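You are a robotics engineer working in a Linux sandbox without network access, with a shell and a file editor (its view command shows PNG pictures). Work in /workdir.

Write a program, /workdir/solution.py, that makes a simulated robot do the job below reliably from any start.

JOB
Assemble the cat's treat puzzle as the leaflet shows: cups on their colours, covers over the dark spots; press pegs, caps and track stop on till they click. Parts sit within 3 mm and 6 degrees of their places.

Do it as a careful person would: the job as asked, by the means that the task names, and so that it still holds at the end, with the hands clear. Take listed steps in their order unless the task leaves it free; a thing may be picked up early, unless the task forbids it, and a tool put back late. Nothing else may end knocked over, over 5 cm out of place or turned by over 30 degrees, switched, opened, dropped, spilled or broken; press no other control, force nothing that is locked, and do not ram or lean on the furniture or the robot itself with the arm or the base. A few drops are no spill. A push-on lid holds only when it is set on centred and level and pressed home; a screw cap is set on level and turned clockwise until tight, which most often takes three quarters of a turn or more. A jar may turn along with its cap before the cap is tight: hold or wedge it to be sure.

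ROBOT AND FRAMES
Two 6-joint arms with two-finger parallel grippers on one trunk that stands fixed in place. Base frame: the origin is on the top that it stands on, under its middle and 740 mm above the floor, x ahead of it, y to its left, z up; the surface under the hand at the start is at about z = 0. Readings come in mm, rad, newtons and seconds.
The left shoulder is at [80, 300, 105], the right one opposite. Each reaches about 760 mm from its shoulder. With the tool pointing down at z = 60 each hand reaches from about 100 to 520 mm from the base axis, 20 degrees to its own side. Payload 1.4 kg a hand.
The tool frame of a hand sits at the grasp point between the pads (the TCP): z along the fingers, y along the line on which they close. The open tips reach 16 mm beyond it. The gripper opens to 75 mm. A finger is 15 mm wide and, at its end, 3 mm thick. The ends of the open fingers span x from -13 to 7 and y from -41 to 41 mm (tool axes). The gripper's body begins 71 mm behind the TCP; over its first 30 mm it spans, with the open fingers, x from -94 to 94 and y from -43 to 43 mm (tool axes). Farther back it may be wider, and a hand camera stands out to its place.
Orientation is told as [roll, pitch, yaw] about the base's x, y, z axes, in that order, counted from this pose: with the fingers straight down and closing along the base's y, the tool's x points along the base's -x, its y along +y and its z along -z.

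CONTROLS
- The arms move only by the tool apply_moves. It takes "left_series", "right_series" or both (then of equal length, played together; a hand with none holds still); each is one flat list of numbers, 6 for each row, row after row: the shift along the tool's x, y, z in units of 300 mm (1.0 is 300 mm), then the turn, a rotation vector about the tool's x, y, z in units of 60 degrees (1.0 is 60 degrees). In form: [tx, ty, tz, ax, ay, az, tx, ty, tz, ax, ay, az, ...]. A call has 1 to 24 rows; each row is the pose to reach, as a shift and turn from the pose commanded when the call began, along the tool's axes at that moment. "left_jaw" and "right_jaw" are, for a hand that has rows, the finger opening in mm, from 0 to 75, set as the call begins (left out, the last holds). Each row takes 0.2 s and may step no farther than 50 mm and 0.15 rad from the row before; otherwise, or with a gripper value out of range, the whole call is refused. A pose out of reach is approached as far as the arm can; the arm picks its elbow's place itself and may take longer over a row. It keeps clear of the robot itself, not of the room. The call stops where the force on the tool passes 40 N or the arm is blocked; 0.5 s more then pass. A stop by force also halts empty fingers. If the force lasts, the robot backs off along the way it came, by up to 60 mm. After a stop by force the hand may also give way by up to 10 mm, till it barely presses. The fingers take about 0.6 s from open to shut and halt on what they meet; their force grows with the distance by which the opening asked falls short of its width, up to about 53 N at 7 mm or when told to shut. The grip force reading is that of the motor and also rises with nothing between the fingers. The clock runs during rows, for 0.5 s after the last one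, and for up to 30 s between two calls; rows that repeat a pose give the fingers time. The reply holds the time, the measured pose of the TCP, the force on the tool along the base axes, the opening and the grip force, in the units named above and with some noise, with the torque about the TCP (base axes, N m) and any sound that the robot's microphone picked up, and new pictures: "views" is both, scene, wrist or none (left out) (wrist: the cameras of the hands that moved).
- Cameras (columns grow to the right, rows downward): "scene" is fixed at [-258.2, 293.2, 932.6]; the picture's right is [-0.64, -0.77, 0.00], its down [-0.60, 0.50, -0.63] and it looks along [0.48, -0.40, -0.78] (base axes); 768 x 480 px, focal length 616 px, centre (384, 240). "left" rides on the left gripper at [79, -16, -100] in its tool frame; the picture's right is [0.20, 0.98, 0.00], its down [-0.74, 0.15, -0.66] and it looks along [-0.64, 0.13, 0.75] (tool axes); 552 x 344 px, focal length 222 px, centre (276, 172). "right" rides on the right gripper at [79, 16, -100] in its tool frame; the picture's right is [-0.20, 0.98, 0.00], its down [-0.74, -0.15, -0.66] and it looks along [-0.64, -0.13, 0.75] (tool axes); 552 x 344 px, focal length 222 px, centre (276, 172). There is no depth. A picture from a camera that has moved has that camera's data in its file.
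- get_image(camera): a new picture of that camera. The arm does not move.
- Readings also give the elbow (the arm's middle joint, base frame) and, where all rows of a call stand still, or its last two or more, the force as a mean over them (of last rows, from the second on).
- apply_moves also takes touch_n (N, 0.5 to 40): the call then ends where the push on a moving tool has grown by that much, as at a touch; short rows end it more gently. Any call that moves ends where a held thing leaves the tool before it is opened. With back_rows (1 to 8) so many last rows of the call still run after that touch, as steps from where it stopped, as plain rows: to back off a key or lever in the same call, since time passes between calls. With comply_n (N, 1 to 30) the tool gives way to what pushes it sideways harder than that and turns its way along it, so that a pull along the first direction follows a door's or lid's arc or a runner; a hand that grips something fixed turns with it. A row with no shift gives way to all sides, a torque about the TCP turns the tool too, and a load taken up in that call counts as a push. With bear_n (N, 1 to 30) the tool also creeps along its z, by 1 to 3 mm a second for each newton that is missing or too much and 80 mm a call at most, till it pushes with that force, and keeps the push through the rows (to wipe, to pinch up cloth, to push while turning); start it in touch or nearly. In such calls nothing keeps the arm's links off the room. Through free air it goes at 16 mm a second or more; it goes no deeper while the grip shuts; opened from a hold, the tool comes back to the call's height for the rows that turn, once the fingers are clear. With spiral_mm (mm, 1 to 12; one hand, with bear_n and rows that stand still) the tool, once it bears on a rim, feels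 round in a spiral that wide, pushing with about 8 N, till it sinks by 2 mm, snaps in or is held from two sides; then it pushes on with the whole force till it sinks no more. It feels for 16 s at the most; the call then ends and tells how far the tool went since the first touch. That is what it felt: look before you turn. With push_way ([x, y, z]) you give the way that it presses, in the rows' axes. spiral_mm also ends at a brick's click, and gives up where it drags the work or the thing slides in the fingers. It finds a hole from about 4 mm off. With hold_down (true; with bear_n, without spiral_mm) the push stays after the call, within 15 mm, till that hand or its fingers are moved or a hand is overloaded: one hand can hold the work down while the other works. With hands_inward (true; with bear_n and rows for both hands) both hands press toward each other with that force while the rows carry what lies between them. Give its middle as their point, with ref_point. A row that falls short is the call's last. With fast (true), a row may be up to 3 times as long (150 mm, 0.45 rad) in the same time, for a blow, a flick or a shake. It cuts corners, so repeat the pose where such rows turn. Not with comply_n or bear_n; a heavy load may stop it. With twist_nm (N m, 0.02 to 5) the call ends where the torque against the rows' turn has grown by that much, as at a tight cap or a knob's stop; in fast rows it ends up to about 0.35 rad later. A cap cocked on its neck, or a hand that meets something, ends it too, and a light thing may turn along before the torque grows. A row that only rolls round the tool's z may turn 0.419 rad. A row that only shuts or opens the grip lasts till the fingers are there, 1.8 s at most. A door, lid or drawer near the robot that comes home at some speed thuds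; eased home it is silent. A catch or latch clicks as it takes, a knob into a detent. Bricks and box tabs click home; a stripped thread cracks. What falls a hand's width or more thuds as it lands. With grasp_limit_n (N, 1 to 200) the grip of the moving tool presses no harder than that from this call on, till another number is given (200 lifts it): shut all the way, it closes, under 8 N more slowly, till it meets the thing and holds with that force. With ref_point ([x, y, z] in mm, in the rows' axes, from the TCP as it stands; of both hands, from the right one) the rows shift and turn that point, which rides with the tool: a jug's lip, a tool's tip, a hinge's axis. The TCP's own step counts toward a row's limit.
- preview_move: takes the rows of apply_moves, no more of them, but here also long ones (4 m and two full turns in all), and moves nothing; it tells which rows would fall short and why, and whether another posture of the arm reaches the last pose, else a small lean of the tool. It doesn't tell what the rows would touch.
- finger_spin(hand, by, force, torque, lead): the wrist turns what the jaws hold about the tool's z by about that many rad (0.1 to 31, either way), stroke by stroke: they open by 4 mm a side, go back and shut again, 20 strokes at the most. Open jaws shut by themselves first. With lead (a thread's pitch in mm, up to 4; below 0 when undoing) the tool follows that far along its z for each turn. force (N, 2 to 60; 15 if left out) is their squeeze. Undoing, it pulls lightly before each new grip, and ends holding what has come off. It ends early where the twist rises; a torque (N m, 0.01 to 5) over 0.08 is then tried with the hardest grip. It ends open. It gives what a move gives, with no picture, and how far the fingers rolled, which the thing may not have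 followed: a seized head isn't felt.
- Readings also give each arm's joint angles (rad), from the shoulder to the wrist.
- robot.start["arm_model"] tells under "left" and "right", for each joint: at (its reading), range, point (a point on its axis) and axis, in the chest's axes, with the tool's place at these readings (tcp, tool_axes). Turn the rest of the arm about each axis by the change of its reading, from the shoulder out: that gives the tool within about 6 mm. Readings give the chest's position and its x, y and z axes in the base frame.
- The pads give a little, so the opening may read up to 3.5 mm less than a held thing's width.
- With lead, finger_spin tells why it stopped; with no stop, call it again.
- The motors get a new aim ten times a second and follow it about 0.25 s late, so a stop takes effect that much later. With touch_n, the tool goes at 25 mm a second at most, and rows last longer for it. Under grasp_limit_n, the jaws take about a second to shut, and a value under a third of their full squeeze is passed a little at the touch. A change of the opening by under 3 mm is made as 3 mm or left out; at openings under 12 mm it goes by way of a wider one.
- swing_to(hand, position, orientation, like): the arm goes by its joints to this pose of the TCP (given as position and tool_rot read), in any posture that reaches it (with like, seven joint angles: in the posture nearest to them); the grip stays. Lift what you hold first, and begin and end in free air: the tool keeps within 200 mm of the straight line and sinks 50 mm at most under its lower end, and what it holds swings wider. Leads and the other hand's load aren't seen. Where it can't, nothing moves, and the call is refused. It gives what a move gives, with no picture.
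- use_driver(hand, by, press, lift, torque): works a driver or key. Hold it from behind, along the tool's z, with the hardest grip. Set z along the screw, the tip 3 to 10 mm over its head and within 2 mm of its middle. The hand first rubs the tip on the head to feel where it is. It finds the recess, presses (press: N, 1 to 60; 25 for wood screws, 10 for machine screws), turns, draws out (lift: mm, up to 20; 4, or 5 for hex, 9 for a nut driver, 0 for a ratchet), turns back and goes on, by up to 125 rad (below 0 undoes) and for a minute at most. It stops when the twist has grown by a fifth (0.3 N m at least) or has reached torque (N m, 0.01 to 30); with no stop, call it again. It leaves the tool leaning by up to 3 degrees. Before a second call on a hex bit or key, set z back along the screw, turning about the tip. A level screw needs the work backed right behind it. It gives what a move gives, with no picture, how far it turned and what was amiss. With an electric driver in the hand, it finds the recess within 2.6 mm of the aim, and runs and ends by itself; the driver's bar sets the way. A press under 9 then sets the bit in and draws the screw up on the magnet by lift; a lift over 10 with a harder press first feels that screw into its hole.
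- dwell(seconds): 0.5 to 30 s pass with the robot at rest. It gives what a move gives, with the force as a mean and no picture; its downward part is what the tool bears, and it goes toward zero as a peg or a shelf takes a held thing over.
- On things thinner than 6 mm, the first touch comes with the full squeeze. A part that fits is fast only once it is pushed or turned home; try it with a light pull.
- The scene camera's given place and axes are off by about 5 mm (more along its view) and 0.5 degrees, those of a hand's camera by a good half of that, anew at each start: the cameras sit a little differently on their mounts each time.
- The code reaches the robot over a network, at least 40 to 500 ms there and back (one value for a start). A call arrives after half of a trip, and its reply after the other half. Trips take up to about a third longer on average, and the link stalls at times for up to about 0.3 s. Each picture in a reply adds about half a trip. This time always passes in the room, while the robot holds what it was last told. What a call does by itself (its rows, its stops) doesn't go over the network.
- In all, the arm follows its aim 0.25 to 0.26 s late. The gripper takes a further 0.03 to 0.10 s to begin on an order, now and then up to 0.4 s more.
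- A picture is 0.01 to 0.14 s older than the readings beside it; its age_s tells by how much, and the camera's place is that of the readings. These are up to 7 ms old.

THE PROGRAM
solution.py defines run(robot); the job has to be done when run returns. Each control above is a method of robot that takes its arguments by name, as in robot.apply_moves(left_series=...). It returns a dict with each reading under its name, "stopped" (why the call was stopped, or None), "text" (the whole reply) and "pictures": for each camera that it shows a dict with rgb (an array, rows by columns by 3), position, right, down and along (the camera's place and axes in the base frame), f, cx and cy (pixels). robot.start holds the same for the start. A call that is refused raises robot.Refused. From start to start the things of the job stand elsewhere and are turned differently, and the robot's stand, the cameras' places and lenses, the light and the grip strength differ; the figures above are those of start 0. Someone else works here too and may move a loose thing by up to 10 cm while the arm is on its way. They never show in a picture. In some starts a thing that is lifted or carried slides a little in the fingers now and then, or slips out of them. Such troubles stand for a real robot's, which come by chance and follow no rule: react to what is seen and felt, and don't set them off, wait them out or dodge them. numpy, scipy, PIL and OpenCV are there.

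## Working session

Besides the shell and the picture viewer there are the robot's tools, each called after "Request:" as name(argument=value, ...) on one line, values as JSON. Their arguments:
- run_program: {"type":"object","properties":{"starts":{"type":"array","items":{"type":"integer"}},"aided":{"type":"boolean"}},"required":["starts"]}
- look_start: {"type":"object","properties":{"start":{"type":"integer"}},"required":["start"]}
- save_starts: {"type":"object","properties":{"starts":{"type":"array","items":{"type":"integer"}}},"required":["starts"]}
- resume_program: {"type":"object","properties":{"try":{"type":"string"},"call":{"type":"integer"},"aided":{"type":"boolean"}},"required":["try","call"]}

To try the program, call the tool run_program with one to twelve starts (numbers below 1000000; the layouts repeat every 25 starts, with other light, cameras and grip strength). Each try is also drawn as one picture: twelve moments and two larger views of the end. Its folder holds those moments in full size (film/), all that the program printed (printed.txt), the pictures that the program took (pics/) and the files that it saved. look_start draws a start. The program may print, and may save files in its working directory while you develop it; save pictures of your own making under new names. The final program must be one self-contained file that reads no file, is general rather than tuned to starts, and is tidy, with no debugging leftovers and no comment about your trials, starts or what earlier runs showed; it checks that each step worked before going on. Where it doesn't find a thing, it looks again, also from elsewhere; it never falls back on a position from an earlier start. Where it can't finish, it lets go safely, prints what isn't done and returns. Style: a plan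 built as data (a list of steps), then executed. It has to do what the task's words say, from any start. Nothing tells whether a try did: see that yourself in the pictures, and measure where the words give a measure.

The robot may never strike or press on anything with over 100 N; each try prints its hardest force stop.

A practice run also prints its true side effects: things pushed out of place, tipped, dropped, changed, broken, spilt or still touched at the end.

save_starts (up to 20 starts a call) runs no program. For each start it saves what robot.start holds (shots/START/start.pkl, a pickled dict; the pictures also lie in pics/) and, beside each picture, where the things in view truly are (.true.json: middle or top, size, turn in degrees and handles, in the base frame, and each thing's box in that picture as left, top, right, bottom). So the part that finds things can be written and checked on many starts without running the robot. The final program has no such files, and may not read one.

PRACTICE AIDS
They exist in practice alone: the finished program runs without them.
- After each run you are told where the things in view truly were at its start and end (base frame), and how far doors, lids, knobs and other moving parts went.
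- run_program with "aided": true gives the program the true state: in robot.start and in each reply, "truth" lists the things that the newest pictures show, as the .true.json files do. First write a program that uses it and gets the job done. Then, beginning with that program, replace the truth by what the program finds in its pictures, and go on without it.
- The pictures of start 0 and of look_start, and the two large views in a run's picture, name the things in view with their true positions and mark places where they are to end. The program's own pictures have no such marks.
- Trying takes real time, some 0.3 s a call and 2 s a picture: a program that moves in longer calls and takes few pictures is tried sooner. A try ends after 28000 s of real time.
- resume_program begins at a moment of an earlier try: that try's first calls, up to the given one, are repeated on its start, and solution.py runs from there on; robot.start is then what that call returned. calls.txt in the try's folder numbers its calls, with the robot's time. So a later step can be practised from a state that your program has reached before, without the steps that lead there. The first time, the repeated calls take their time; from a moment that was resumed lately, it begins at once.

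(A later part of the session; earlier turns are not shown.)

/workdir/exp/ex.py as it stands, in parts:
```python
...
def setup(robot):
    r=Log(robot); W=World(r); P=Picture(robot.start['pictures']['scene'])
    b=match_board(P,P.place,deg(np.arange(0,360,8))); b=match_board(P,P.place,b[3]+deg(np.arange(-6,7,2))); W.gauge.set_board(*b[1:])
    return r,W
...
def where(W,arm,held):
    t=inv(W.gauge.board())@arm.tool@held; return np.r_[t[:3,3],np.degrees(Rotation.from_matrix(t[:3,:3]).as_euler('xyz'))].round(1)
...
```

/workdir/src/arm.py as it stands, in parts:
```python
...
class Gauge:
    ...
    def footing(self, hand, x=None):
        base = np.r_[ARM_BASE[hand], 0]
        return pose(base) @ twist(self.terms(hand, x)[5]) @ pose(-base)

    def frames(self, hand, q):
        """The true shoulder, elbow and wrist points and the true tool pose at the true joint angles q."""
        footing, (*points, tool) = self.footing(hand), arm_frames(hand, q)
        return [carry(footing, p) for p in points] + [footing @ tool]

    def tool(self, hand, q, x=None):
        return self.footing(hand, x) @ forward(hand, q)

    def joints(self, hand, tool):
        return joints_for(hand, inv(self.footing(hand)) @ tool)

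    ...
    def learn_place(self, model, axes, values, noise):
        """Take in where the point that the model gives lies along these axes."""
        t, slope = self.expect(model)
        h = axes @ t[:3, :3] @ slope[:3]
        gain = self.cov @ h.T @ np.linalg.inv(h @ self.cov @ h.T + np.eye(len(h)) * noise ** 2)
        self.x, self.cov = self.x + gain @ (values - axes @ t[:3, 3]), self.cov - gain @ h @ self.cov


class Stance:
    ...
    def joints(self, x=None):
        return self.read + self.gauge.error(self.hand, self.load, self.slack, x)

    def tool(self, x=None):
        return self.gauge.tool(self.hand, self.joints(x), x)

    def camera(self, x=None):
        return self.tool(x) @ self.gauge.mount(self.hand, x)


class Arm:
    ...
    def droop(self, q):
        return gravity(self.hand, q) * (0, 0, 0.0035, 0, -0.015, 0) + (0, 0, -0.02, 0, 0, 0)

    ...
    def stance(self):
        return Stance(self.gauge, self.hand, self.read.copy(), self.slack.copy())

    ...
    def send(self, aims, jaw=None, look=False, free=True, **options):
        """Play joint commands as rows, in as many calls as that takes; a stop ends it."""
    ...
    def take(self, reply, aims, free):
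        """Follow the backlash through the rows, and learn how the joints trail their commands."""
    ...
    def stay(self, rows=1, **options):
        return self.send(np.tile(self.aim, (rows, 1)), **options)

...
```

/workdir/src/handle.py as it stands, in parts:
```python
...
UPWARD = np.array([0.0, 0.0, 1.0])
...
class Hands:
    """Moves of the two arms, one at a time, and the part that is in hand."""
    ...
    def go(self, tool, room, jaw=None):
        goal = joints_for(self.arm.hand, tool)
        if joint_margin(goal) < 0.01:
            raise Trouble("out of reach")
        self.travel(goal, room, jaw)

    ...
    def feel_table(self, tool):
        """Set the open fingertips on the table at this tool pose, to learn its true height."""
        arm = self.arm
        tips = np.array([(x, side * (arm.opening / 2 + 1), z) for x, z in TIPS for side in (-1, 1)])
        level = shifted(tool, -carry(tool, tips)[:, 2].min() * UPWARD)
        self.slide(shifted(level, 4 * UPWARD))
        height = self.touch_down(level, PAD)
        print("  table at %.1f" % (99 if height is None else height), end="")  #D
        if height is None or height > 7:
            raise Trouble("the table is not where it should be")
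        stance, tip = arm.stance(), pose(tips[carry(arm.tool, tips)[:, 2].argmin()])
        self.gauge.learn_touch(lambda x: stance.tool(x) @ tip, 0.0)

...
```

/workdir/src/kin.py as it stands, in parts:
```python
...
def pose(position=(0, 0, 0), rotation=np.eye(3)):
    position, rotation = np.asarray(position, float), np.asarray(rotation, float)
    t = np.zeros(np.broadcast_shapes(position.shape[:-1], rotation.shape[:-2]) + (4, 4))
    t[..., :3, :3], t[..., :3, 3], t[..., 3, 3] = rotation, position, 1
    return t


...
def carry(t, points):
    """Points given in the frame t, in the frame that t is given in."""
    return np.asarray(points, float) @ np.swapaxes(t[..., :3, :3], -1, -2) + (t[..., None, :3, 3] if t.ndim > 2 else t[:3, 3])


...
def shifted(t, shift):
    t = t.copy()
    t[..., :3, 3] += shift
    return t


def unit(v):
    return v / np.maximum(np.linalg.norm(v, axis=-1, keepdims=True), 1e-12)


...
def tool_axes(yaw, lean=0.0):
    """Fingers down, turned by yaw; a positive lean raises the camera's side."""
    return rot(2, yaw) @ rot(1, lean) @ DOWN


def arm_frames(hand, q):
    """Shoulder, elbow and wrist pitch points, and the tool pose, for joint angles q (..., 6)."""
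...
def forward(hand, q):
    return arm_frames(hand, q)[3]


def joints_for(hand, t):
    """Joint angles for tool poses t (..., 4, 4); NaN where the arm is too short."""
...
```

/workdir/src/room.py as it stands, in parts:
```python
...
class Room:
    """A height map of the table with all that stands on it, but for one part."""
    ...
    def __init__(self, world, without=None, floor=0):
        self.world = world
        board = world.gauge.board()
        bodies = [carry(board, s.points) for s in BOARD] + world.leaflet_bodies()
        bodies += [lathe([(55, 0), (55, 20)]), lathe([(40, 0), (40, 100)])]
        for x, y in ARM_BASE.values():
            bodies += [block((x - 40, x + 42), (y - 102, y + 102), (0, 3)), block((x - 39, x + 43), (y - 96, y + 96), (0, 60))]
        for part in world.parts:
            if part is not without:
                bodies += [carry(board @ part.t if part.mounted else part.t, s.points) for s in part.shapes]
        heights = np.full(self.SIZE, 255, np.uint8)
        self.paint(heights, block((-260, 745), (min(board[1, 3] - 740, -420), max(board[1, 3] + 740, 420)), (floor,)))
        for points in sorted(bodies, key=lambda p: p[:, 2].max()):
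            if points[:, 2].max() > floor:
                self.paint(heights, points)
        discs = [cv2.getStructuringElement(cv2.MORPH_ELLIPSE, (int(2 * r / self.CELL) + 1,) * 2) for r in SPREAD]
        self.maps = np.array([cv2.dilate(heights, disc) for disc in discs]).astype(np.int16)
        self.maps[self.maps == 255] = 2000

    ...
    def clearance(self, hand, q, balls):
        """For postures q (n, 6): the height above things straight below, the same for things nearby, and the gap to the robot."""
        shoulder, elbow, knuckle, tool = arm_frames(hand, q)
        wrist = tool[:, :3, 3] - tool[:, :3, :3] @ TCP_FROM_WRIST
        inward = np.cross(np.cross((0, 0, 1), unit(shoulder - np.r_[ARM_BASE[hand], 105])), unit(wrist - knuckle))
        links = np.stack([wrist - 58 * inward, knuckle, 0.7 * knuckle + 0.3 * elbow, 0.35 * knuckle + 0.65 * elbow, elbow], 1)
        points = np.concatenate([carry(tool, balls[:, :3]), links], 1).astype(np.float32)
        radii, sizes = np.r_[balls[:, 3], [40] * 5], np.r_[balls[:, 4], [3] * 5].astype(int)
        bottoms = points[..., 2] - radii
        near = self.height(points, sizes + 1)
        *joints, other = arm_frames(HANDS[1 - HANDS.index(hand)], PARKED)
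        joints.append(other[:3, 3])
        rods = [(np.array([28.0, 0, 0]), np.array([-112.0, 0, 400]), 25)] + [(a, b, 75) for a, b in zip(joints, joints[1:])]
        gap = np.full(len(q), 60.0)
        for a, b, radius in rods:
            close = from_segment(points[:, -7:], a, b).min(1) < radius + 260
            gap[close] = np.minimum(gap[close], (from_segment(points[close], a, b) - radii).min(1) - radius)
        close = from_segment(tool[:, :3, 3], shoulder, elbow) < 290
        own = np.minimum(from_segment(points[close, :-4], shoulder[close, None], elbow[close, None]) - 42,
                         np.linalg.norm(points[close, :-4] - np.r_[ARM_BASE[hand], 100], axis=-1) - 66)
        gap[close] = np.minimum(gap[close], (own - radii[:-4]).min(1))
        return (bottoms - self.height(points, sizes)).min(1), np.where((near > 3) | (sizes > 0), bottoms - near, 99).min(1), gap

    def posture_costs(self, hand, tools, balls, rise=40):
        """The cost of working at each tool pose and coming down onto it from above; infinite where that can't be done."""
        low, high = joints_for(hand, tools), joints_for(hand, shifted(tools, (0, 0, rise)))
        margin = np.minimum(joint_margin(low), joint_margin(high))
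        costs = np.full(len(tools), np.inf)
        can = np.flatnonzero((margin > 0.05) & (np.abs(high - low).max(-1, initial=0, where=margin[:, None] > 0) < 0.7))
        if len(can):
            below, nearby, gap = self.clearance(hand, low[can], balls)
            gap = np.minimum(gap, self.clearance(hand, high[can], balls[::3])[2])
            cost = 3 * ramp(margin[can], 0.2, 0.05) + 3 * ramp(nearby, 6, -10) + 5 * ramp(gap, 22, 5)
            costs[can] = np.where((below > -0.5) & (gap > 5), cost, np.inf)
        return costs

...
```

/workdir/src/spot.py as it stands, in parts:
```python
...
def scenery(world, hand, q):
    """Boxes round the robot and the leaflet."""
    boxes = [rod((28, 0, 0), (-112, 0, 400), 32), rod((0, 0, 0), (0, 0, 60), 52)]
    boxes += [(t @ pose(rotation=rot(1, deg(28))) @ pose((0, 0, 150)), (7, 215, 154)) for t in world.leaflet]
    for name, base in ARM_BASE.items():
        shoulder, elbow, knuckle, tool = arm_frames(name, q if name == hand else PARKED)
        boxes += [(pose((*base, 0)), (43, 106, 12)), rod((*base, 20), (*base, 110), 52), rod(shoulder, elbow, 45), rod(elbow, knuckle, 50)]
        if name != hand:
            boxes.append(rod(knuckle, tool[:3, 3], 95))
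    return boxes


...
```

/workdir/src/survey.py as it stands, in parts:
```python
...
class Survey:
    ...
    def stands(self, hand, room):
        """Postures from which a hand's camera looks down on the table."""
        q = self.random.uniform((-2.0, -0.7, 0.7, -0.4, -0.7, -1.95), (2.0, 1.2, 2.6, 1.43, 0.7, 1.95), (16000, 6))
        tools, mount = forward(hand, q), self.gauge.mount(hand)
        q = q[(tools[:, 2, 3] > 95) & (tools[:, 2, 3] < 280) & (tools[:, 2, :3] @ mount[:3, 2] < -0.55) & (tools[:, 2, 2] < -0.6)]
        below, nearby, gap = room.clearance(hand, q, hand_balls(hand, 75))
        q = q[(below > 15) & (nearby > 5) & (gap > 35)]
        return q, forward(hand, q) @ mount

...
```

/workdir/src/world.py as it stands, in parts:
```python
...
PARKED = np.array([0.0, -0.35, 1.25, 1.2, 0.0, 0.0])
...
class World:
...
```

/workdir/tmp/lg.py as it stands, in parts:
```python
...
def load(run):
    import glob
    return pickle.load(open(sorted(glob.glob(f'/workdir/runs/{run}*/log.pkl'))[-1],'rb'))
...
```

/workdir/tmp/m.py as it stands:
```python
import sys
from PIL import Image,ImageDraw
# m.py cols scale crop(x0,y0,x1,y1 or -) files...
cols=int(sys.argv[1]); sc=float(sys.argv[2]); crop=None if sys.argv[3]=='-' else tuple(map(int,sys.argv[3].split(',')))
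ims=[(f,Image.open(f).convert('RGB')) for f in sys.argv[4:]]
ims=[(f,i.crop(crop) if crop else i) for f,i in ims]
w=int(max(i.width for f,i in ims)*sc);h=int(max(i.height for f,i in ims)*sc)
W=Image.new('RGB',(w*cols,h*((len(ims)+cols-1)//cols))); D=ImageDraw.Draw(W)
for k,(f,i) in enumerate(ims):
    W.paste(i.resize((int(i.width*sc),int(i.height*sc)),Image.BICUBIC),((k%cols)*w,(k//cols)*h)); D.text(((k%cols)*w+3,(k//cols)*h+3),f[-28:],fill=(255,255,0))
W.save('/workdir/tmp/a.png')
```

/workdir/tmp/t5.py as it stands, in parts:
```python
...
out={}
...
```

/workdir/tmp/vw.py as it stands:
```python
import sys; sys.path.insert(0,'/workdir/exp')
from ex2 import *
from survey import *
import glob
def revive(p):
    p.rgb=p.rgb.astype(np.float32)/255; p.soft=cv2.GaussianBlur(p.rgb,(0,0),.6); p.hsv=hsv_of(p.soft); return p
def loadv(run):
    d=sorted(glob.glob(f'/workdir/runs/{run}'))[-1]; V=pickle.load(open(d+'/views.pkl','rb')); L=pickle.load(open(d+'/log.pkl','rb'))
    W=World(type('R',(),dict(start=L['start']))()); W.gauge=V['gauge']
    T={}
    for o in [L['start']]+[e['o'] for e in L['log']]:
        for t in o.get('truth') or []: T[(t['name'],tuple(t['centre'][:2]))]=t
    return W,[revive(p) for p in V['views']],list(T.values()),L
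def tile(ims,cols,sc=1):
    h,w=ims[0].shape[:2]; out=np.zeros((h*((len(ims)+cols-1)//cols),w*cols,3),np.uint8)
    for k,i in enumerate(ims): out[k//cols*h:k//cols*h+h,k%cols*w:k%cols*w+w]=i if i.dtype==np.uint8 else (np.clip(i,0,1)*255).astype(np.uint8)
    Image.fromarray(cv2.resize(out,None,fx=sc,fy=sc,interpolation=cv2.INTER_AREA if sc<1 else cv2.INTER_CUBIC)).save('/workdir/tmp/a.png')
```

```bash
cd /workdir/src; python - <<'E'
def sub(f,*pairs):
    s=open(f).read()
    for a,b in pairs:
        assert a in s,(f,a); s=s.replace(a,b)
    open(f,'w').write(s)
sub('room.py',("shoulder, elbow, knuckle, tool = arm_frames(hand, q)\n","shoulder, elbow, knuckle, tool = self.gauge.frames(hand, q)\n        base = carry(self.gauge.footing(hand), (*ARM_BASE[hand], 105))\n"),
 ("unit(shoulder - np.r_[ARM_BASE[hand], 105])","unit(shoulder - base)"),
 ("arm_frames(HANDS[1 - HANDS.index(hand)], PARKED)","self.gauge.frames(HANDS[1 - HANDS.index(hand)], PARKED)"),
 ("np.linalg.norm(points[close, :-4] - np.r_[ARM_BASE[hand], 100], axis=-1) - 66","np.linalg.norm(points[close, :-4] - base, axis=-1) - 68"),
 ("low, high = joints_for(hand, tools), joints_for(hand, shifted(tools, (0, 0, rise)))","low, high = self.gauge.joints(hand, tools), self.gauge.joints(hand, shifted(tools, (0, 0, rise)))"),
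 ("        self.world = world\n        board","        self.gauge = world.gauge\n        board"),
 ("""        for x, y in ARM_BASE.values():
            bodies += [block((x - 40, x + 42), (y - 102, y + 102), (0, 3)), block((x - 39, x + 43), (y - 96, y + 96), (0, 60))]
""","""        for hand, (x, y) in ARM_BASE.items():
            plate = block((x - 39, x + 43), (y - 98, y + 98), (0, 60))
            bodies += [plate, carry(self.gauge.footing(hand), plate)]
"""))
sub('handle.py',("goal = joints_for(self.arm.hand, tool)","goal = self.gauge.joints(self.arm.hand, tool)"),
 ("self.gauge.learn_touch(lambda x: stance.tool(x) @ tip, 0.0)","self.gauge.learn_place(lambda x: stance.tool(x) @ tip, UPWARD[None], 0.0, 0.4)"))
sub('survey.py',("tools, mount = forward(hand, q),","tools, mount = self.gauge.tool(hand, q),"),("return q, forward(hand, q) @ mount","return q, self.gauge.tool(hand, q) @ mount"))
sub('spot.py',("shoulder, elbow, knuckle, tool = arm_frames(name, q if name == hand else PARKED)","shoulder, elbow, knuckle, tool = world.gauge.frames(name, q if name == hand else PARKED)"))
E
cd ../tmp; cat t5.py; python - <<'E'
s=open('vw.py').read()
s=s.replace("W.gauge=V['gauge']\n","""W.gauge=V['gauge']
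    if len(W.gauge.x)==63:
        W=World(W.robot); W.gauge.x=pickle.load(open('/workdir/tmp/x%s.pkl'%d[-1],'rb')); W.gauge.x[18:24]=0; W.gauge.x[54:60]=0; W.gauge.cov*=1e-3
        for p in V['views']: p.stance.gauge=W.gauge
""")
open('vw.py','w').write(s)
E
```

```text
from vw import *
import time
out={}
for s in map(int,sys.argv[1:]):
    W,V,T,L=loadv('016_start%d'%s); g=W.gauge; t0=time.time()
    sc=Picture(L['log'][-1]['o']['pictures']['scene'])
    sheet=carry(pose((545,g.x[-2],0)),block((0,70,140),(-150,0,150),(0,))); sheet[:,2]=(sheet[:,0]-545)*1.88
    def sees(p):
        c=carry(inv(p.stance.camera()),sheet); px=p.project(c); return (p.inside(px)&(p.at(p.hidden,px)==0)&(c[:,2]>50)).sum()
    best=sorted(V,key=sees)[-3:]
    leaf,score=match_leaflet([(p,p.stance.camera()) for p in best]+[(sc,sc.place)],g.x[-2]); W.leaflet=[leaf]
    print(s,[sees(p) for p in best],leaf[:2,3].round(),np.degrees(np.arctan2(leaf[1,0],leaf[0,0])).round(1),round(score,2),[(t['centre'],t['yaw']) for t in T if 'leaflet' in t['name']],'%.1fs'%(time.time()-t0),end=' '); t0=time.time()
    S=[(k,p) for k,v in enumerate(V) for p in spot(W,v,KIND_OF)]; print(len(S),'%.1fs'%(time.time()-t0))
    out[s]=([dict(k=k,colour=p.colour,t=p.t,c=carry(p.t,(23*(p.kind=='cover'),0,p.length/2)),far=p.far,agree=p.fit.agree,seen=p.fit.seen,match=p.match,cam=p.fit.t) for k,p in S],T,leaf)
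pickle.dump(out,open('sight%s.pkl'%sys.argv[1],'wb'))
```

```bash
cd /workdir/tmp; (python t5.py 0 1 2 3 > o0.txt &  python t5.py 4 5 6 7 > o4.txt; wait); cat o0.txt o4.txt; cat > t7.py <<'E'
from vw import *
from lay import things
O={**pickle.load(open('sight0.pkl','rb')),**pickle.load(open('sight4.pkl','rb'))}
for s,(S,T,leaf) in O.items():
    print('start',s)
    for col,n in (('white',2),('black',1),('orange',7),('teal',3),('purple',2),('red',1),('yellow',1),('green',1),('blue',1)):
        ss=[d for d in S if d['colour']==col]; q=lambda d: float(ramp(d['match'],.4,.8)*ramp(d['agree']/max(d['seen'],1),.3,.8))
        cl=[]
        for d in sorted(ss,key=q,reverse=True):
            for c in cl:
                if np.linalg.norm(c[0]['c']-d['c'])<14: c.append(d); break
            else: cl.append([d])
        cl.sort(key=lambda c:-sum(map(q,c))); out=[]
        for c in cl[:n+2]:
            tt=[t for t in T if KIND_OF[col] in t['name']]; e=min([np.linalg.norm(np.array(t['centre'])-c[0]['c']) for t in tt]+[999])
            out.append('%.1f/%d%s'%(sum(map(q,c)),len(c),'(%.0f)'%e if e<14 else '?'))
        print('  ',col,' '.join(out[:n]),'|',' '.join(out[n:]),end='')
    print()
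E
python t7.py
```

```text
0 [np.int64(5), np.int64(6), np.int64(6)] [ 554. -276.] -2.9 0.87 [] 5.8s 144 19.5s
1 [np.int64(4), np.int64(5), np.int64(5)] [ 545. -121.] 2.3 0.62 [] 3.9s 139 19.6s
2 [np.int64(3), np.int64(5), np.int64(6)] [566. 336.] 0.6 0.78 [] 3.7s 149 17.6s
3 [np.int64(5), np.int64(5), np.int64(6)] [557. 117.] 4.6 0.77 [] 3.9s 145 16.6s
4 [np.int64(5), np.int64(6), np.int64(7)] [549. -85.] -4.6 0.69 [] 5.6s 148 19.2s
5 [np.int64(5), np.int64(5), np.int64(6)] [ 515. -103.] 2.3 0.84 [] 3.6s 154 20.3s
6 [np.int64(5), np.int64(6), np.int64(7)] [ 538. -197.] 1.1 0.79 [] 3.5s 134 17.5s
7 [np.int64(3), np.int64(3), np.int64(4)] [565. -51.] 0.0 0.56 [] 4.2s 160 19.7s
start 0
   white 2.4/3(1) 1.0/2(2) | 0.7/2? 0.0/1?   black 5.3/6(4) | 0.3/1? 0.2/2?   orange 9.4/10? 6.8/7? 5.9/7(5) 3.0/3? 3.0/3(3) 2.0/3(3) 2.0/2? | 0.2/2? 0.1/1?   teal 8.7/10(2) 2.0/2(5) 0.7/2(5) |    purple 6.6/9(3) 5.7/6(2) |    red 4.0/5(2) |    yellow 5.5/6(1) |    green 4.1/5(3) |    blue 5.0/7(2) | 
start 1
   white 1.2/2(2) 0.9/1(2) | 0.0/1? 0.0/1?   black 4.8/5(2) | 0.3/1? 0.2/1?   orange 9.0/12? 6.8/8(2) 6.0/6? 4.0/4(2) 4.0/5? 3.0/3? 2.9/4(3) |    teal 5.9/8(1) 5.0/5(2) 4.0/4(2) |    purple 5.9/6(3) 4.3/5(2) | 0.4/1? 0.0/1?   red 0.7/2(3) |    yellow 0.6/1(2) |    green 5.1/7(3) |    blue 2.6/4(5) | 
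start 2
   white 1.3/2(13) 1.0/2(8) | 0.2/1? 0.2/2?   black 7.6/9(2) | 0.4/1? 0.3/2?   orange 9.7/10(3) 9.1/10(1) 7.0/7(2) 6.8/7(2) 4.8/6(2) 4.0/4(4) 3.0/3? |    teal 6.0/7(2) 5.0/5(2) 5.0/5(1) |    purple 3.0/3(2) 2.7/3(2) |    red 0.5/2(2) |    yellow 1.1/2(3) |    green 2.6/4(2) |    blue 2.0/2(3) | 
start 3
   white 2.9/6(3) 1.7/2(1) | 0.1/3? 0.0/1?   black 2.7/3(3) | 0.4/1? 0.2/1?   orange 10.0/10(1) 7.5/8? 4.8/5(1) 4.8/5(5) 3.9/4(2) 3.6/5(2) 2.0/2(2) | 1.0/1?   teal 6.8/7(0) 5.0/6(4) 3.0/4(2) |    purple 4.0/4(1) 2.0/2(1) |    red 1.2/2(6) |    yellow 0.0/1(10) |    green 2.2/5(1) |    blue 8.5/12(1) | 
start 4
   white 2.5/3(5) 1.8/4(2) | 0.6/3? 0.5/2?   black 4.1/6(3) | 0.2/1? 0.1/2?   orange 9.4/11? 8.3/9? 5.8/6(3) 5.0/5(5) 4.7/5(1) 3.6/4? 3.0/4? |    teal 4.0/5(2) 2.0/3(1) 2.0/2(3) |    purple 3.0/3(2) 3.0/3(5) |    red 1.6/2(3) |    yellow 3.0/7(2) |    green 2.1/4(1) |    blue 4.7/6(3) | 
start 5
   white 2.4/3(2) 0.7/2(3) | 0.3/2? 0.1/1?   black 2.9/3(6) | 0.3/3? 0.2/1?   orange 5.6/7(2) 5.2/6(2) 4.8/7(4) 3.7/5(2) 2.8/4(2) 2.7/4(2) 2.0/3(4) |    teal 7.5/10(3) 2.1/3(4) 1.1/3(4) |    purple 7.4/8(2) 5.0/5(3) | 0.8/1?   red 3.3/5(2) |    yellow 8.8/11(4) |    green 1.7/3(2) |    blue 5.0/7(3) | 
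start 6
   white 2.2/6(1) 2.0/3(3) | 0.3/2? 0.2/1?   black 6.9/9(4) | 0.3/1? 0.3/1?   orange 11.8/12(2) 5.6/7(2) 5.0/5(3) 5.0/5(2) 3.0/3(2) 2.0/2(1) 2.0/2(1) |    teal 4.0/6(2) 3.0/3(2) 2.8/5(1) |    purple 5.2/7(1) 5.0/5(1) |    red 5.5/6(2) |    yellow 1.0/2(3) |    green 2.6/4(6) | 0.4/1(8)   blue 5.3/6(2) | 
start 7
   white 2.3/5(2) 0.4/1? | 0.1/1? 0.1/1?   black 5.1/8(5) | 0.4/1? 0.2/1?   orange 10.3/11? 8.2/11(3) 7.1/10(2) 6.5/7(4) 4.0/4? 3.0/3(3) 2.0/2? |    teal 8.9/11(2) 3.9/4(1) 3.0/4(2) |    purple 3.0/3(2) 1.9/3(3) |    red 2.0/2(4) |    yellow 0.3/3(3) |    green 3.1/6(2) |    blue 2.5/5(2) | 
```

```bash
cd /workdir/tmp; cat > t8.py <<'E'
from vw import *
ims=[]
for s in (0,2,5,7,1):
    W,V,T,L=loadv('016_start%d'%s)
    for t in [t for t in T if 'cap' in t['name']]:
        row=[]
        for p in V:
            cam=p.stance.camera(); c=carry(inv(cam),t['centre']); px=p.project(c)
            if c[2]>30 and p.inside(px,12) and not p.at(p.hidden,px) and np.linalg.norm(c)<480:
                r=26*p.f/c[2]; M=np.array([[r/50,0,px[0]-r],[0,r/50,px[1]-r]])
                im=cv2.warpAffine(p.rgb,M,(100,100),flags=cv2.WARP_INVERSE_MAP|cv2.INTER_CUBIC)[::-1,::-1].copy(); cv2.putText(im,'%d %d'%(s,np.linalg.norm(c)),(2,10),0,.35,(1,1,0)); row.append((np.linalg.norm(c),im))
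        row=[i for _,i in sorted(row,key=lambda r:r[0])][:6]; ims+=row+[np.zeros((100,100,3),np.float32)]*(6-len(row))
tile(ims,12)
E
python t8.py
```

```text
(no output)
```

View /workdir/tmp/a.png

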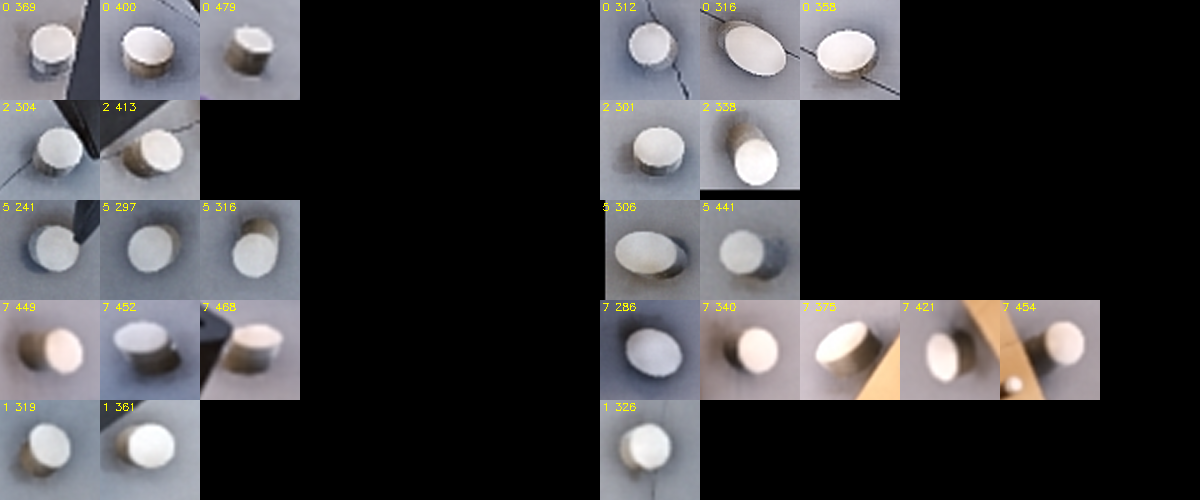

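```bash
cd /workdir; ls runs/014_start0/*.png runs/015_start0/*.png runs/014_start25/*.png | xargs -n1 basename | tr '\n' ' '; cd runs/015_start0; python ../../tmp/m.py 3 1 330,130,780,480 $(ls *l.png *held.png | head -9)
```

```text
film.png film.png film.png ls: cannot access '*l.png': No such file or directory
ls: cannot access '*held.png': No such file or directory
Traceback (most recent call last):
  File "/workdir/runs/015_start0/../../tmp/m.py", line 7, in <module>
    w=int(max(i.width for f,i in ims)*sc);h=int(max(i.height for f,i in ims)*sc)
          ~~~^^^^^^^^^^^^^^^^^^^^^^^^
ValueError: max() iterable argument is empty
```

View /workdir/tmp/a.png

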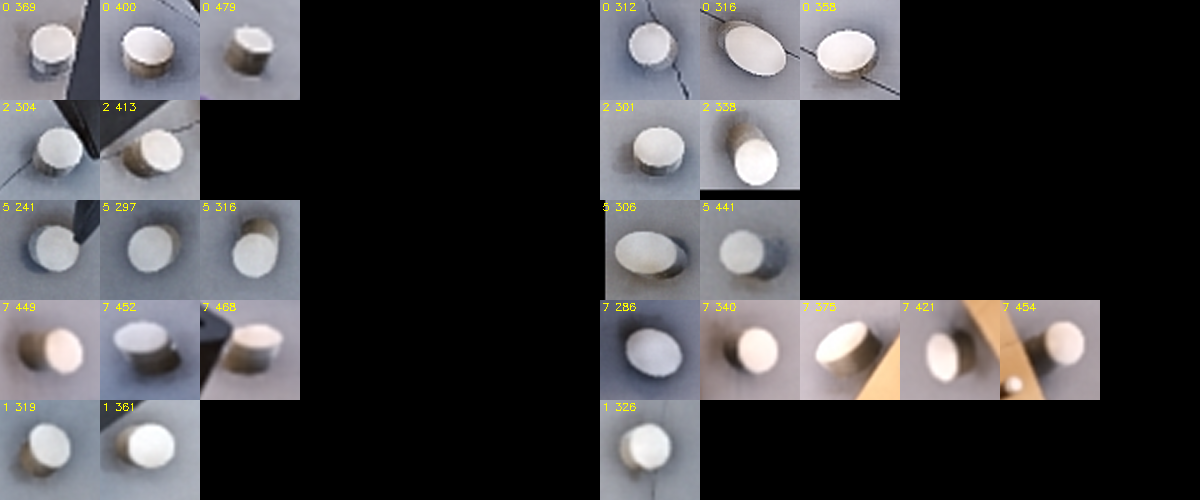

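```bash
cd /workdir; ls runs/015_start0 runs/014_start0; find runs/014_start* runs/015_start0 -name "*.png" | grep -v "pics/\|film" | head -80 | tr '\n' ' '
```

```text
runs/014_start0:
calls.txt
film
film.png
log.pkl
pics
printed.txt
solution.py

runs/015_start0:
calls.txt
film
film.png
pics
printed.txt
solution.py
```

```bash
cd /workdir; cat > solution.py <<'E'
import sys; sys.path.insert(0,'/workdir/exp')
from ex2 import *
def run(robot):
    r,W=setup(robot); H=Hands(W); g=W.gauge; room=Room(W,floor=55); rng=np.random.default_rng(1); out=[]
    H.use('left'); arm=H.arm
    for P in ((400,330,130),(300,150,130)):
        H.go(pose(P,tool_axes(.4)),room); arm.stay(2,jaw=0); q0=arm.read.copy(); mid=q0+arm.droop(q0)+arm.lag[:,0]; band=arm.lag[:,1].copy(); print(band*1e3)
        for name,mask,D,prof in (('all step',np.ones(6),.015,(-1,-1,0)),('all ramp',np.ones(6),.02,(-1,-1,-.5,-.15,0)),('wrist step',np.array([0,0,0,1,1,0]),.015,(-1,-1,0)),('wrist ramp',np.array([0,0,0,1,1,0]),.02,(-1,-1,-.5,-.15,0))):
            E=[]
            for k in range(9):
                d=rng.uniform(-.006,.006,6)*mask; hold=arm.read-q0
                rows=[mid+np.where(mask,d+band+p*(D+2*band),hold) for p in prof]
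                a=arm.read.copy(); arm.send(rows,free=False); e=arm.read-q0-np.where(mask,d,hold); a=arm.read.copy()
                if k%3==0: arm.send([mid+a-q0],free=False); e2=arm.read-a
                E.append(np.r_[e,e2]*1e3)
            E=np.array(E); print(name,'mean',E.mean(0)[:6].round(1),'sd',E.std(0)[:6].round(1),'lock',np.abs(E[:,6:]).max(0).round(1))
E
```

```text
(no output)
```

Request:
run_program(starts=[1,4], aided=true)

```text
start 1: the program ran to its end; ended at 131 s after 100 calls; force stops 0; side effects: none; picture: runs/017_start1/film.png
truly, at the start (base frame, mm): puzzle board middle [325.0, 0.0, 23.0], turned -90.0 degrees; red treat cup middle [306.0, 478.0, 22.0], turned -130.0 degrees; yellow treat cup middle [496.0, 470.0, 22.0], turned -162.0 degrees; green treat cup middle [246.0, 364.0, 22.0], turned 15.0 degrees; blue treat cup middle [74.0, 108.0, 22.0], turned 90.0 degrees; teal slider middle [160.0, 114.0, 16.0], turned 89.0 degrees; teal slider middle [344.0, -317.0, 16.0], turned -108.0 degrees; teal slider middle [437.0, -446.0, 16.0], turned 18.0 degrees; swivel cover middle [557.0, 205.0, 13.0], turned 88.0 degrees; swivel cover middle [217.0, 251.0, 13.0], turned 151.0 degrees; track stop middle [447.0, -231.0, 10.0], turned -58.0 degrees; pivot cap middle [399.0, 435.0, 9.0], turned -130.0 degrees; pivot cap middle [609.0, 297.0, 9.0], turned 67.0 degrees; orange peg middle [188.0, -27.0, 8.0], turned -168.0 degrees; orange peg middle [206.0, -276.0, 8.0], turned -75.0 degrees; orange peg middle [466.0, -343.0, 8.0], turned 9.0 degrees
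truly, at the end (base frame, mm): puzzle board middle [325.0, 0.0, 23.0], turned -90.0 degrees; red treat cup middle [306.0, 478.0, 22.0], turned -130.0 degrees; yellow treat cup middle [496.0, 470.0, 22.0], turned -162.0 degrees; green treat cup middle [246.0, 364.0, 22.0], turned 15.0 degrees; blue treat cup middle [74.0, 108.0, 22.0], turned 90.0 degrees; teal slider middle [160.0, 114.0, 16.0], turned 89.0 degrees; teal slider middle [344.0, -317.0, 16.0], turned -108.0 degrees; teal slider middle [437.0, -446.0, 16.0], turned 18.0 degrees; swivel cover middle [557.0, 205.0, 13.0], turned 88.0 degrees; swivel cover middle [217.0, 251.0, 13.0], turned 151.0 degrees; track stop middle [447.0, -231.0, 10.0], turned -58.0 degrees; pivot cap middle [399.0, 435.0, 9.0], turned -130.0 degrees; pivot cap middle [609.0, 297.0, 9.0], turned 67.0 degrees; orange peg middle [188.0, -27.0, 8.0], turned -168.0 degrees; orange peg middle [206.0, -276.0, 8.0], turned -75.0 degrees; orange peg middle [466.0, -343.0, 8.0], turned 9.0 degrees
[4.63 8.87 8.22 5.78 6.68 7.47]
all step mean [ 1.4 -4.8  6.5 -5.4 -3.   1.8] sd [2.4 4.8 6.9 4.2 1.4 3. ] lock [1.6 2.2 4.  1.2 1.9 1.6]
all ramp mean [ 3.3 -4.1  4.2 -2.9 -4.2  0.8] sd [2.8 2.5 5.8 3.2 1.7 2.8] lock [3.4 1.8 4.1 3.5 3.9 1.4]
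wrist step mean [ 1.5 -0.2  2.5 -3.7 -1.9  0.4] sd [1.  0.8 3.4 5.1 1.9 0.8] lock [1.3 1.5 1.8 2.4 2.5 1.3]
wrist ramp mean [ 0.7  0.1  6.  -8.3 -5.3 -0.1] sd [1.  1.2 2.8 3.7 2.3 1.2] lock [3.7 1.4 2.7 2.5 2.8 1.7]
[ 4.48 12.33 10.86  6.54  4.6   7.47]
all step mean [  1.6 -21.   21.2  -5.7   3.7  -1. ] sd [3.  3.6 5.4 6.2 2.6 3.1] lock [ 2.3 11.7 11.2  3.6  2.8  0.7]
all ramp mean [  3.  -16.7  21.3  -7.1   1.8  -0.9] sd [2.7 3.4 4.8 4.9 1.5 3.5] lock [ 1.   3.8 18.7  9.   2.7  0.6]
wrist step mean [ 0.6 -7.8  9.2 -4.6  4.   0.2] sd [2.  3.3 4.3 3.6 1.9 1.3] lock [ 2.4 11.  15.2  8.3  2.3  2.5]
wrist ramp mean [ 1.1 -8.5  9.8 -6.9  2.6 -0.1] sd [1.3 1.9 3.  2.8 1.6 1.3] lock [ 1.  11.8  9.6  7.   1.   1.6]

start 4: the program ran to its end; ended at 127 s after 100 calls; force stops 0; side effects: none; picture: runs/017_start4/film.png
truly, at the start (base frame, mm): puzzle board middle [325.0, -150.0, 23.0], turned -90.0 degrees; red treat cup middle [294.0, 278.0, 22.0], turned -138.0 degrees; yellow treat cup middle [153.0, 109.0, 22.0], turned -93.0 degrees; green treat cup middle [120.0, -66.0, 22.0], turned 151.0 degrees; blue treat cup middle [308.0, 118.0, 22.0], turned -138.0 degrees; teal slider middle [407.0, -597.0, 16.0], turned -147.0 degrees; teal slider middle [317.0, -566.0, 16.0], turned -1.0 degrees; teal slider middle [354.0, -453.0, 16.0], turned 111.0 degrees; swivel cover middle [401.0, 216.0, 13.0], turned -179.0 degrees; swivel cover middle [453.0, 313.0, 13.0], turned 81.0 degrees; track stop middle [182.0, -302.0, 10.0], turned 100.0 degrees; pivot cap middle [389.0, 116.0, 9.0], turned 81.0 degrees; pivot cap middle [365.0, 273.0, 9.0], turned -47.0 degrees; orange peg middle [435.0, -459.0, 8.0], turned -5.0 degrees; orange peg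 middle [176.0, -442.0, 8.0], turned 69.0 degrees; orange peg middle [399.0, -370.0, 8.0], turned -34.0 degrees
truly, at the end (base frame, mm): puzzle board middle [325.0, -150.0, 23.0], turned -90.0 degrees; red treat cup middle [294.0, 278.0, 22.0], turned -138.0 degrees; green treat cup middle [120.0, -66.0, 22.0], turned 151.0 degrees; blue treat cup middle [308.0, 118.0, 22.0], turned -138.0 degrees; teal slider middle [407.0, -597.0, 16.0], turned -147.0 degrees; teal slider middle [317.0, -566.0, 16.0], turned -1.0 degrees; teal slider middle [354.0, -453.0, 16.0], turned 111.0 degrees; swivel cover middle [401.0, 216.0, 13.0], turned -179.0 degrees; swivel cover middle [453.0, 313.0, 13.0], turned 81.0 degrees; track stop middle [182.0, -302.0, 10.0], turned 100.0 degrees; pivot cap middle [389.0, 116.0, 9.0], turned 81.0 degrees; pivot cap middle [365.0, 273.0, 9.0], turned -47.0 degrees; orange peg middle [435.0, -459.0, 8.0], turned -5.0 degrees; orange peg middle [176.0, -442.0, 8.0], turned 69.0 degrees; orange peg middle [399.0, -370.0, 8.0], turned -34.0 degrees; orange peg middle [474.0, -191.0, 8.0], turned -5.0 degrees
[4.59 9.17 9.01 6.34 6.54 7.4 ]
all step mean [-1.9  1.4 -7.   7.2 -6.6  2.7] sd [ 2.   5.8 11.9  6.6  1.1  3.1] lock [ 3.1  5.  12.9  8.5  5.4  2.4]
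all ramp mean [ 1.6  2.8 -8.4  9.3 -7.   3.7] sd [1.1 3.1 7.  5.4 1.1 1.3] lock [3.5 2.3 2.7 3.9 7.1 1.3]
wrist step mean [  0.2   0.9 -11.2  12.1  -5.1   0.5] sd [1.4 1.6 5.1 3.2 2.1 0.8] lock [ 1.   2.6 14.4  9.7  5.4  1. ]
wrist ramp mean [  0.7   1.1 -10.3   8.6  -9.7   1.8] sd [0.5 2.6 5.1 3.7 1.4 2. ] lock [0.8 2.  5.9 6.1 6.8 1.1]
[ 5.14 10.62 11.66  8.35  4.28  7.42]
all step mean [-1.3 -4.   0.9  4.8  2.2 -0.7] sd [1.9 2.6 4.8 3.9 1.7 4.2] lock [4.4 1.3 1.4 3.9 1.9 3.3]
all ramp mean [-0.5 -5.9 12.4 -0.6  1.8 -5.1] sd [2.5 2.9 4.6 2.9 1.2 2.7] lock [4.4 3.  4.9 4.3 3.3 6.4]
wrist step mean [-0.1 -0.5  1.   4.   2.  -1.2] sd [1.6 1.7 2.1 3.5 1.8 1.2] lock [1.7 1.9 1.8 1.5 1.4 3.7]
wrist ramp mean [-0.2 -0.1  0.7  0.2 -0.2 -2.1] sd [1.7 0.7 1.7 3.1 1.6 1.9] lock [1.4 0.5 0.3 0.4 0.  1.3]
```

```bash
cd /workdir; cat > solution.py <<'E'
import sys; sys.path.insert(0,'/workdir/exp')
from ex2 import *
def run(robot):
    r,W=setup(robot); H=Hands(W); g=W.gauge; room=Room(W,floor=55); rng=np.random.default_rng(1); out=[]
    H.use('left'); arm=H.arm
    def J(o): return np.array(o['left_joint angles'])[[0,1,3,4,5,6]]*[-1,1,1,1,1,-1]-[0,0,0,0,np.pi/2,0]
    T=pose((400,300,140),DOWN); o=r.swing_to(hand='left',position=[400,300,140],orientation=[0,0,0]); arm.aim=joints_for('left',T); arm.take(o,[arm.aim],False); print(o['text'][-200:],o['clock'])
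    def rec(tag): out.append((tag,arm.aim.copy(),J(arm.reply),arm.read.copy(),arm.reply))
    rec('swing')
    for P in ((400,330,130),(300,150,130)):
        H.go(pose(P,tool_axes(.4)),room); rec('go'); arm.stay(2,jaw=0); rec('jaw'); q0=arm.read.copy(); mid=q0+arm.droop(q0); band=STICTION
        for name,mask,D,prof in (('all step',np.ones(6),.015,(-1,-1,0)),('all ramp',np.ones(6),.02,(-1,-1,-.5,-.15,0)),('wrist step',np.array([0,0,0,1,1,0]),.015,(-1,-1,0)),('wrist ramp',np.array([0,0,0,1,1,0]),.02,(-1,-1,-.5,-.15,0))):
            for k in range(8):
                d=rng.uniform(-.006,.006,6)*mask
                arm.send([mid+np.where(mask,d+band+p*(D+2*band),0) for p in prof],free=False); rec(name)
                if k%4==3: arm.stay(1); rec('stay'); arm.send([arm.read+mid-q0],free=False); rec('lock')
    pickle.dump(out,open('out.pkl','wb'))
E
```

```text
(no output)
```

Request:
run_program(starts=[4], aided=true)

```text
start 4: the program ran to its end; ended at 123 s after 101 calls; force stops 0; side effects: none; picture: runs/018_start4/film.png
truly, at the start (base frame, mm): puzzle board middle [325.0, -150.0, 23.0], turned -90.0 degrees; red treat cup middle [294.0, 278.0, 22.0], turned -138.0 degrees; yellow treat cup middle [153.0, 109.0, 22.0], turned -93.0 degrees; green treat cup middle [120.0, -66.0, 22.0], turned 151.0 degrees; blue treat cup middle [308.0, 118.0, 22.0], turned -138.0 degrees; teal slider middle [407.0, -597.0, 16.0], turned -147.0 degrees; teal slider middle [317.0, -566.0, 16.0], turned -1.0 degrees; teal slider middle [354.0, -453.0, 16.0], turned 111.0 degrees; swivel cover middle [401.0, 216.0, 13.0], turned -179.0 degrees; swivel cover middle [453.0, 313.0, 13.0], turned 81.0 degrees; track stop middle [182.0,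 -302.0, 10.0], turned 100.0 degrees; pivot cap middle [389.0, 116.0, 9.0], turned 81.0 degrees; pivot cap middle [365.0, 273.0, 9.0], turned -47.0 degrees; orange peg middle [435.0, -459.0, 8.0], turned -5.0 degrees; orange peg middle [176.0, -442.0, 8.0], turned 69.0 degrees; orange peg middle [399.0, -370.0, 8.0], turned -34.0 degrees
truly, at the end (base frame, mm): puzzle board middle [325.0, -150.0, 23.0], turned -90.0 degrees; red treat cup middle [294.0, 278.0, 22.0], turned -138.0 degrees; green treat cup middle [120.0, -66.0, 22.0], turned 151.0 degrees; blue treat cup middle [308.0, 118.0, 22.0], turned -138.0 degrees; teal slider middle [407.0, -597.0, 16.0], turned -147.0 degrees; teal slider middle [317.0, -566.0, 16.0], turned -1.0 degrees; teal slider middle [354.0, -453.0, 16.0], turned 111.0 degrees; swivel cover middle [401.0, 216.0, 13.0], turned -179.0 degrees; swivel cover middle [453.0, 313.0, 13.0], turned 81.0 degrees; track stop middle [182.0, -302.0, 10.0], turned 100.0 degrees; pivot cap middle [389.0, 116.0, 9.0], turned 81.0 degrees; pivot cap middle [365.0, 273.0, 9.0], turned -47.0 degrees; orange peg middle [435.0, -459.0, 8.0], turned -5.0 degrees; orange peg middle [176.0, -442.0, 8.0], turned 69.0 degrees; orange peg middle [399.0, -370.0, 8.0], turned -34.0 degrees; orange peg middle [474.0, -191.0, 8.0], turned -5.0 degrees
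ight_joint angles: [0.009, 0.459, 0.0, 1.286, 1.424, 1.56, 0.009]
right_elbow: [197.0, -299.0, 341.9]
chest position: [-0.0, 0.2, 104.9]
chest axes: [[1.0, 0.0, 0.0], [0.0, 1.0, 0.0], [0.0, 0.0, 1.0]] 2.2
```

```bash
cd /workdir/tmp; cat > t9.py <<'E'
from vw import *
O=pickle.load(open(sorted(glob.glob('/workdir/runs/*/out.pkl'))[-1],'rb')); last=O[0][2]
for tag,aim,j,rd,o in O[:56]:
    print('%-10s'%tag,'lag',((aim-j)*1e3).round().astype(int),'moved',((j-last)*1e3).round().astype(int),'ik-j',((rd-j)*1e3).round(1) if tag in('stay','swing','go') else ''); last=j
print(np.std([rd-j for tag,aim,j,rd,o in O],0)*1e3)
E
python t9.py
```

```text
swing      lag [ 5  6 -5  2  4  9] moved [0 0 0 0 0 0] ik-j [-0.8 -2.2  2.2 -1.4  0.8 -0.8]
go         lag [ 1  9  3 -5  4 -7] moved [ 138    4   49  -42    0 -267] ik-j [-1.4 -0.6  0.4  0.4  1.3 -0.4]
jaw        lag [ 1  9 -2  0  2 -2] moved [ 0  0  5 -5  2 -5] ik-j 
all step   lag [ 7 11  4  5  7  5] moved [-4  2  0  7 -3  2] ik-j 
all step   lag [ 13  16 -11  17   5  10] moved [ -2 -11  20 -23   7  -4] ik-j 
all step   lag [  8  20 -15  16   5  10] moved [-1  0  1  6 -7 -1] ik-j 
all step   lag [ 5 12 14 -3  8  5] moved [  1   2 -24  17   1  12] ik-j 
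stay       lag [ 3 10 14 -5  4  5] moved [2 2 0 2 4 0] ik-j [-0.1 -0.4 -0.5  0.7 -0.7 -0.1]
lock       lag [ 0  0 -1 -1  1  0] moved [ 0  0  0  2 -2  0] ik-j 
all step   lag [10 11  0 11  5  8] moved [  2   5  12 -18  -3  -4] ik-j 
all step   lag [ 9 12  1 10  6 10] moved [-4 -9  0  7  5 -2] ik-j 
all step   lag [ 4  6 18  4  6  3] moved [ -1  11 -19  -2   0   6] ik-j 
all step   lag [ 8  5 12  0  8  9] moved [ 3 -2 10  9 -4 -7] ik-j 
stay       lag [ 8  3 12  0  8 11] moved [ 0  2  0  0  0 -2] ik-j [-0.6 -1.1 -0.4  1.   1.   0.5]
lock       lag [ 2 -1 -1 -1  2  0] moved [-3  0  0  2 -1  0] ik-j 
all ramp   lag [ 5 10  4 10  5  9] moved [ 1  0  6 -9  0  2] ik-j 
all ramp   lag [ 5 14  8  6  7  5] moved [  0 -13  -2   5   7   0] ik-j 
all ramp   lag [ 4 13  8  4 10  7] moved [ 2  0 -2  0 -4 -4] ik-j 
all ramp   lag [5 7 5 7 7 6] moved [-2 14  5  0 -5  4] ik-j 
stay       lag [5 7 3 7 7 5] moved [0 0 2 0 0 1] ik-j [ 1.2 -0.8  0.8 -0.4 -0.4 -0.7]
lock       lag [ 1 -1 -2  3  1  0] moved [ 0  0  2 -3 -2 -1] ik-j 
all ramp   lag [5 9 2 3 6 6] moved [ 9 -5 -4 -4  9  5] ik-j 
all ramp   lag [ 4 15 -3 13  9  6] moved [ 0  0  6 -7 -2 -9] ik-j 
all ramp   lag [ 4 10  3  5  5  6] moved [ 0 -5 -4  7  0  2] ik-j 
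all ramp   lag [ 5 15 -4 10  6  7] moved [-3 -4  2 -7 -3  0] ik-j 
stay       lag [ 5 16 -4 10  6  7] moved [ 0 -1  0  0  0  0] ik-j [-0.5 -0.1  1.9 -1.6 -0.   0.5]
lock       lag [ 1  0 -1 -1  0  0] moved [-2  0  2 -1  0  0] ik-j 
wrist step lag [ 2 11 -9  6  4  0] moved [-2  0 -4 14  7  0] ik-j 
wrist step lag [-2  4  1  1  9  0] moved [  4   7 -10   0  -6   0] ik-j 
wrist step lag [0 4 1 4 5 0] moved [-2  0  0 -6  0  0] ik-j 
wrist step lag [0 3 1 6 6 0] moved [0 1 0 2 4 0] ik-j 
stay       lag [0 3 1 6 6 0] moved [0 0 0 0 0 0] ik-j [ 0.5  2.5 -3.1  1.6  0.6 -0.5]
lock       lag [-1  2 -4  4  0  0] moved [ 2  0  0 -2  0  0] ik-j 
wrist step lag [-2  1  3  0  8  0] moved [ 0  2 -2  7 -4  0] ik-j 
wrist step lag [-2  3  5  0  7  0] moved [ 0 -2 -2  0 -1  0] ik-j 
wrist step lag [-2  3  3  8  7  0] moved [ 0  0  2 -3  3  0] ik-j 
wrist step lag [0 1 5 5 5 0] moved [-2  2 -2  0 -2  0] ik-j 
stay       lag [0 1 5 3 5 0] moved [0 0 0 2 0 0] ik-j [ 0.  -1.8  2.7 -2.1  0.5  0. ]
lock       lag [ 2 -2  2  0  1  2] moved [-2  0  0 -2 -1 -2] ik-j 
wrist ramp lag [2 1 5 3 8 0] moved [0 0 0 5 1 2] ik-j 
wrist ramp lag [0 1 1 7 7 2] moved [ 2  0  4 -3 -3 -2] ik-j 
wrist ramp lag [-2  1  1  4 14  0] moved [ 2  0  0  3 -4  2] ik-j 
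wrist ramp lag [ 2  3  0 14  7  0] moved [ -4  -2   1 -16   7   0] ik-j 
stay       lag [ 2  3  0 14  7  0] moved [0 0 0 0 0 0] ik-j [ 0.4  0.5  2.1 -0.7  1.5 -1.6]
lock       lag [-2 -1  1 -1  2 -2] moved [ 2  2  0  0 -1  0] ik-j 
wrist ramp lag [-2  3 -2 12 10  0] moved [ 2 -2  2  2  1  0] ik-j 
wrist ramp lag [-2  1 -4 12 10  0] moved [0 2 2 2 4 0] ik-j 
wrist ramp lag [-3  1 -2  7  7  0] moved [ 1  0 -2 10 -9  0] ik-j 
wrist ramp lag [ 0  1 -2  4 10  0] moved [-3  0  0 -1  7  0] ik-j 
stay       lag [ 0  1 -2  4 10  0] moved [0 0 0 0 0 0] ik-j [ 0.8 -1.1  1.2 -2.7 -0.   0.8]
lock       lag [ 1 -1  0 -1  2  1] moved [ 0  0  0 -2 -2  0] ik-j 
go         lag [ -4 -10   7  -6  -3 -10] moved [-567 -290  379  -80   -8 -552] ik-j [-0.   0.8  0.9 -0.5 -0.5 -0.8]
jaw        lag [ -4 -10   5  -6  -3 -10] moved [0 0 2 0 0 0] ik-j 
all step   lag [ 3 13  7  2  8  7] moved [ 0  0 -6  3 -4 -1] ik-j 
all step   lag [ 4  7 15  1 10  2] moved [-4 -1 -1  0  4  7] ik-j 
all step   lag [ 4  6 19 -2  4  5] moved [ 9  7 -4  2  5 -7] ik-j 
[0.72 1.02 1.29 1.15 0.84 0.93]
```

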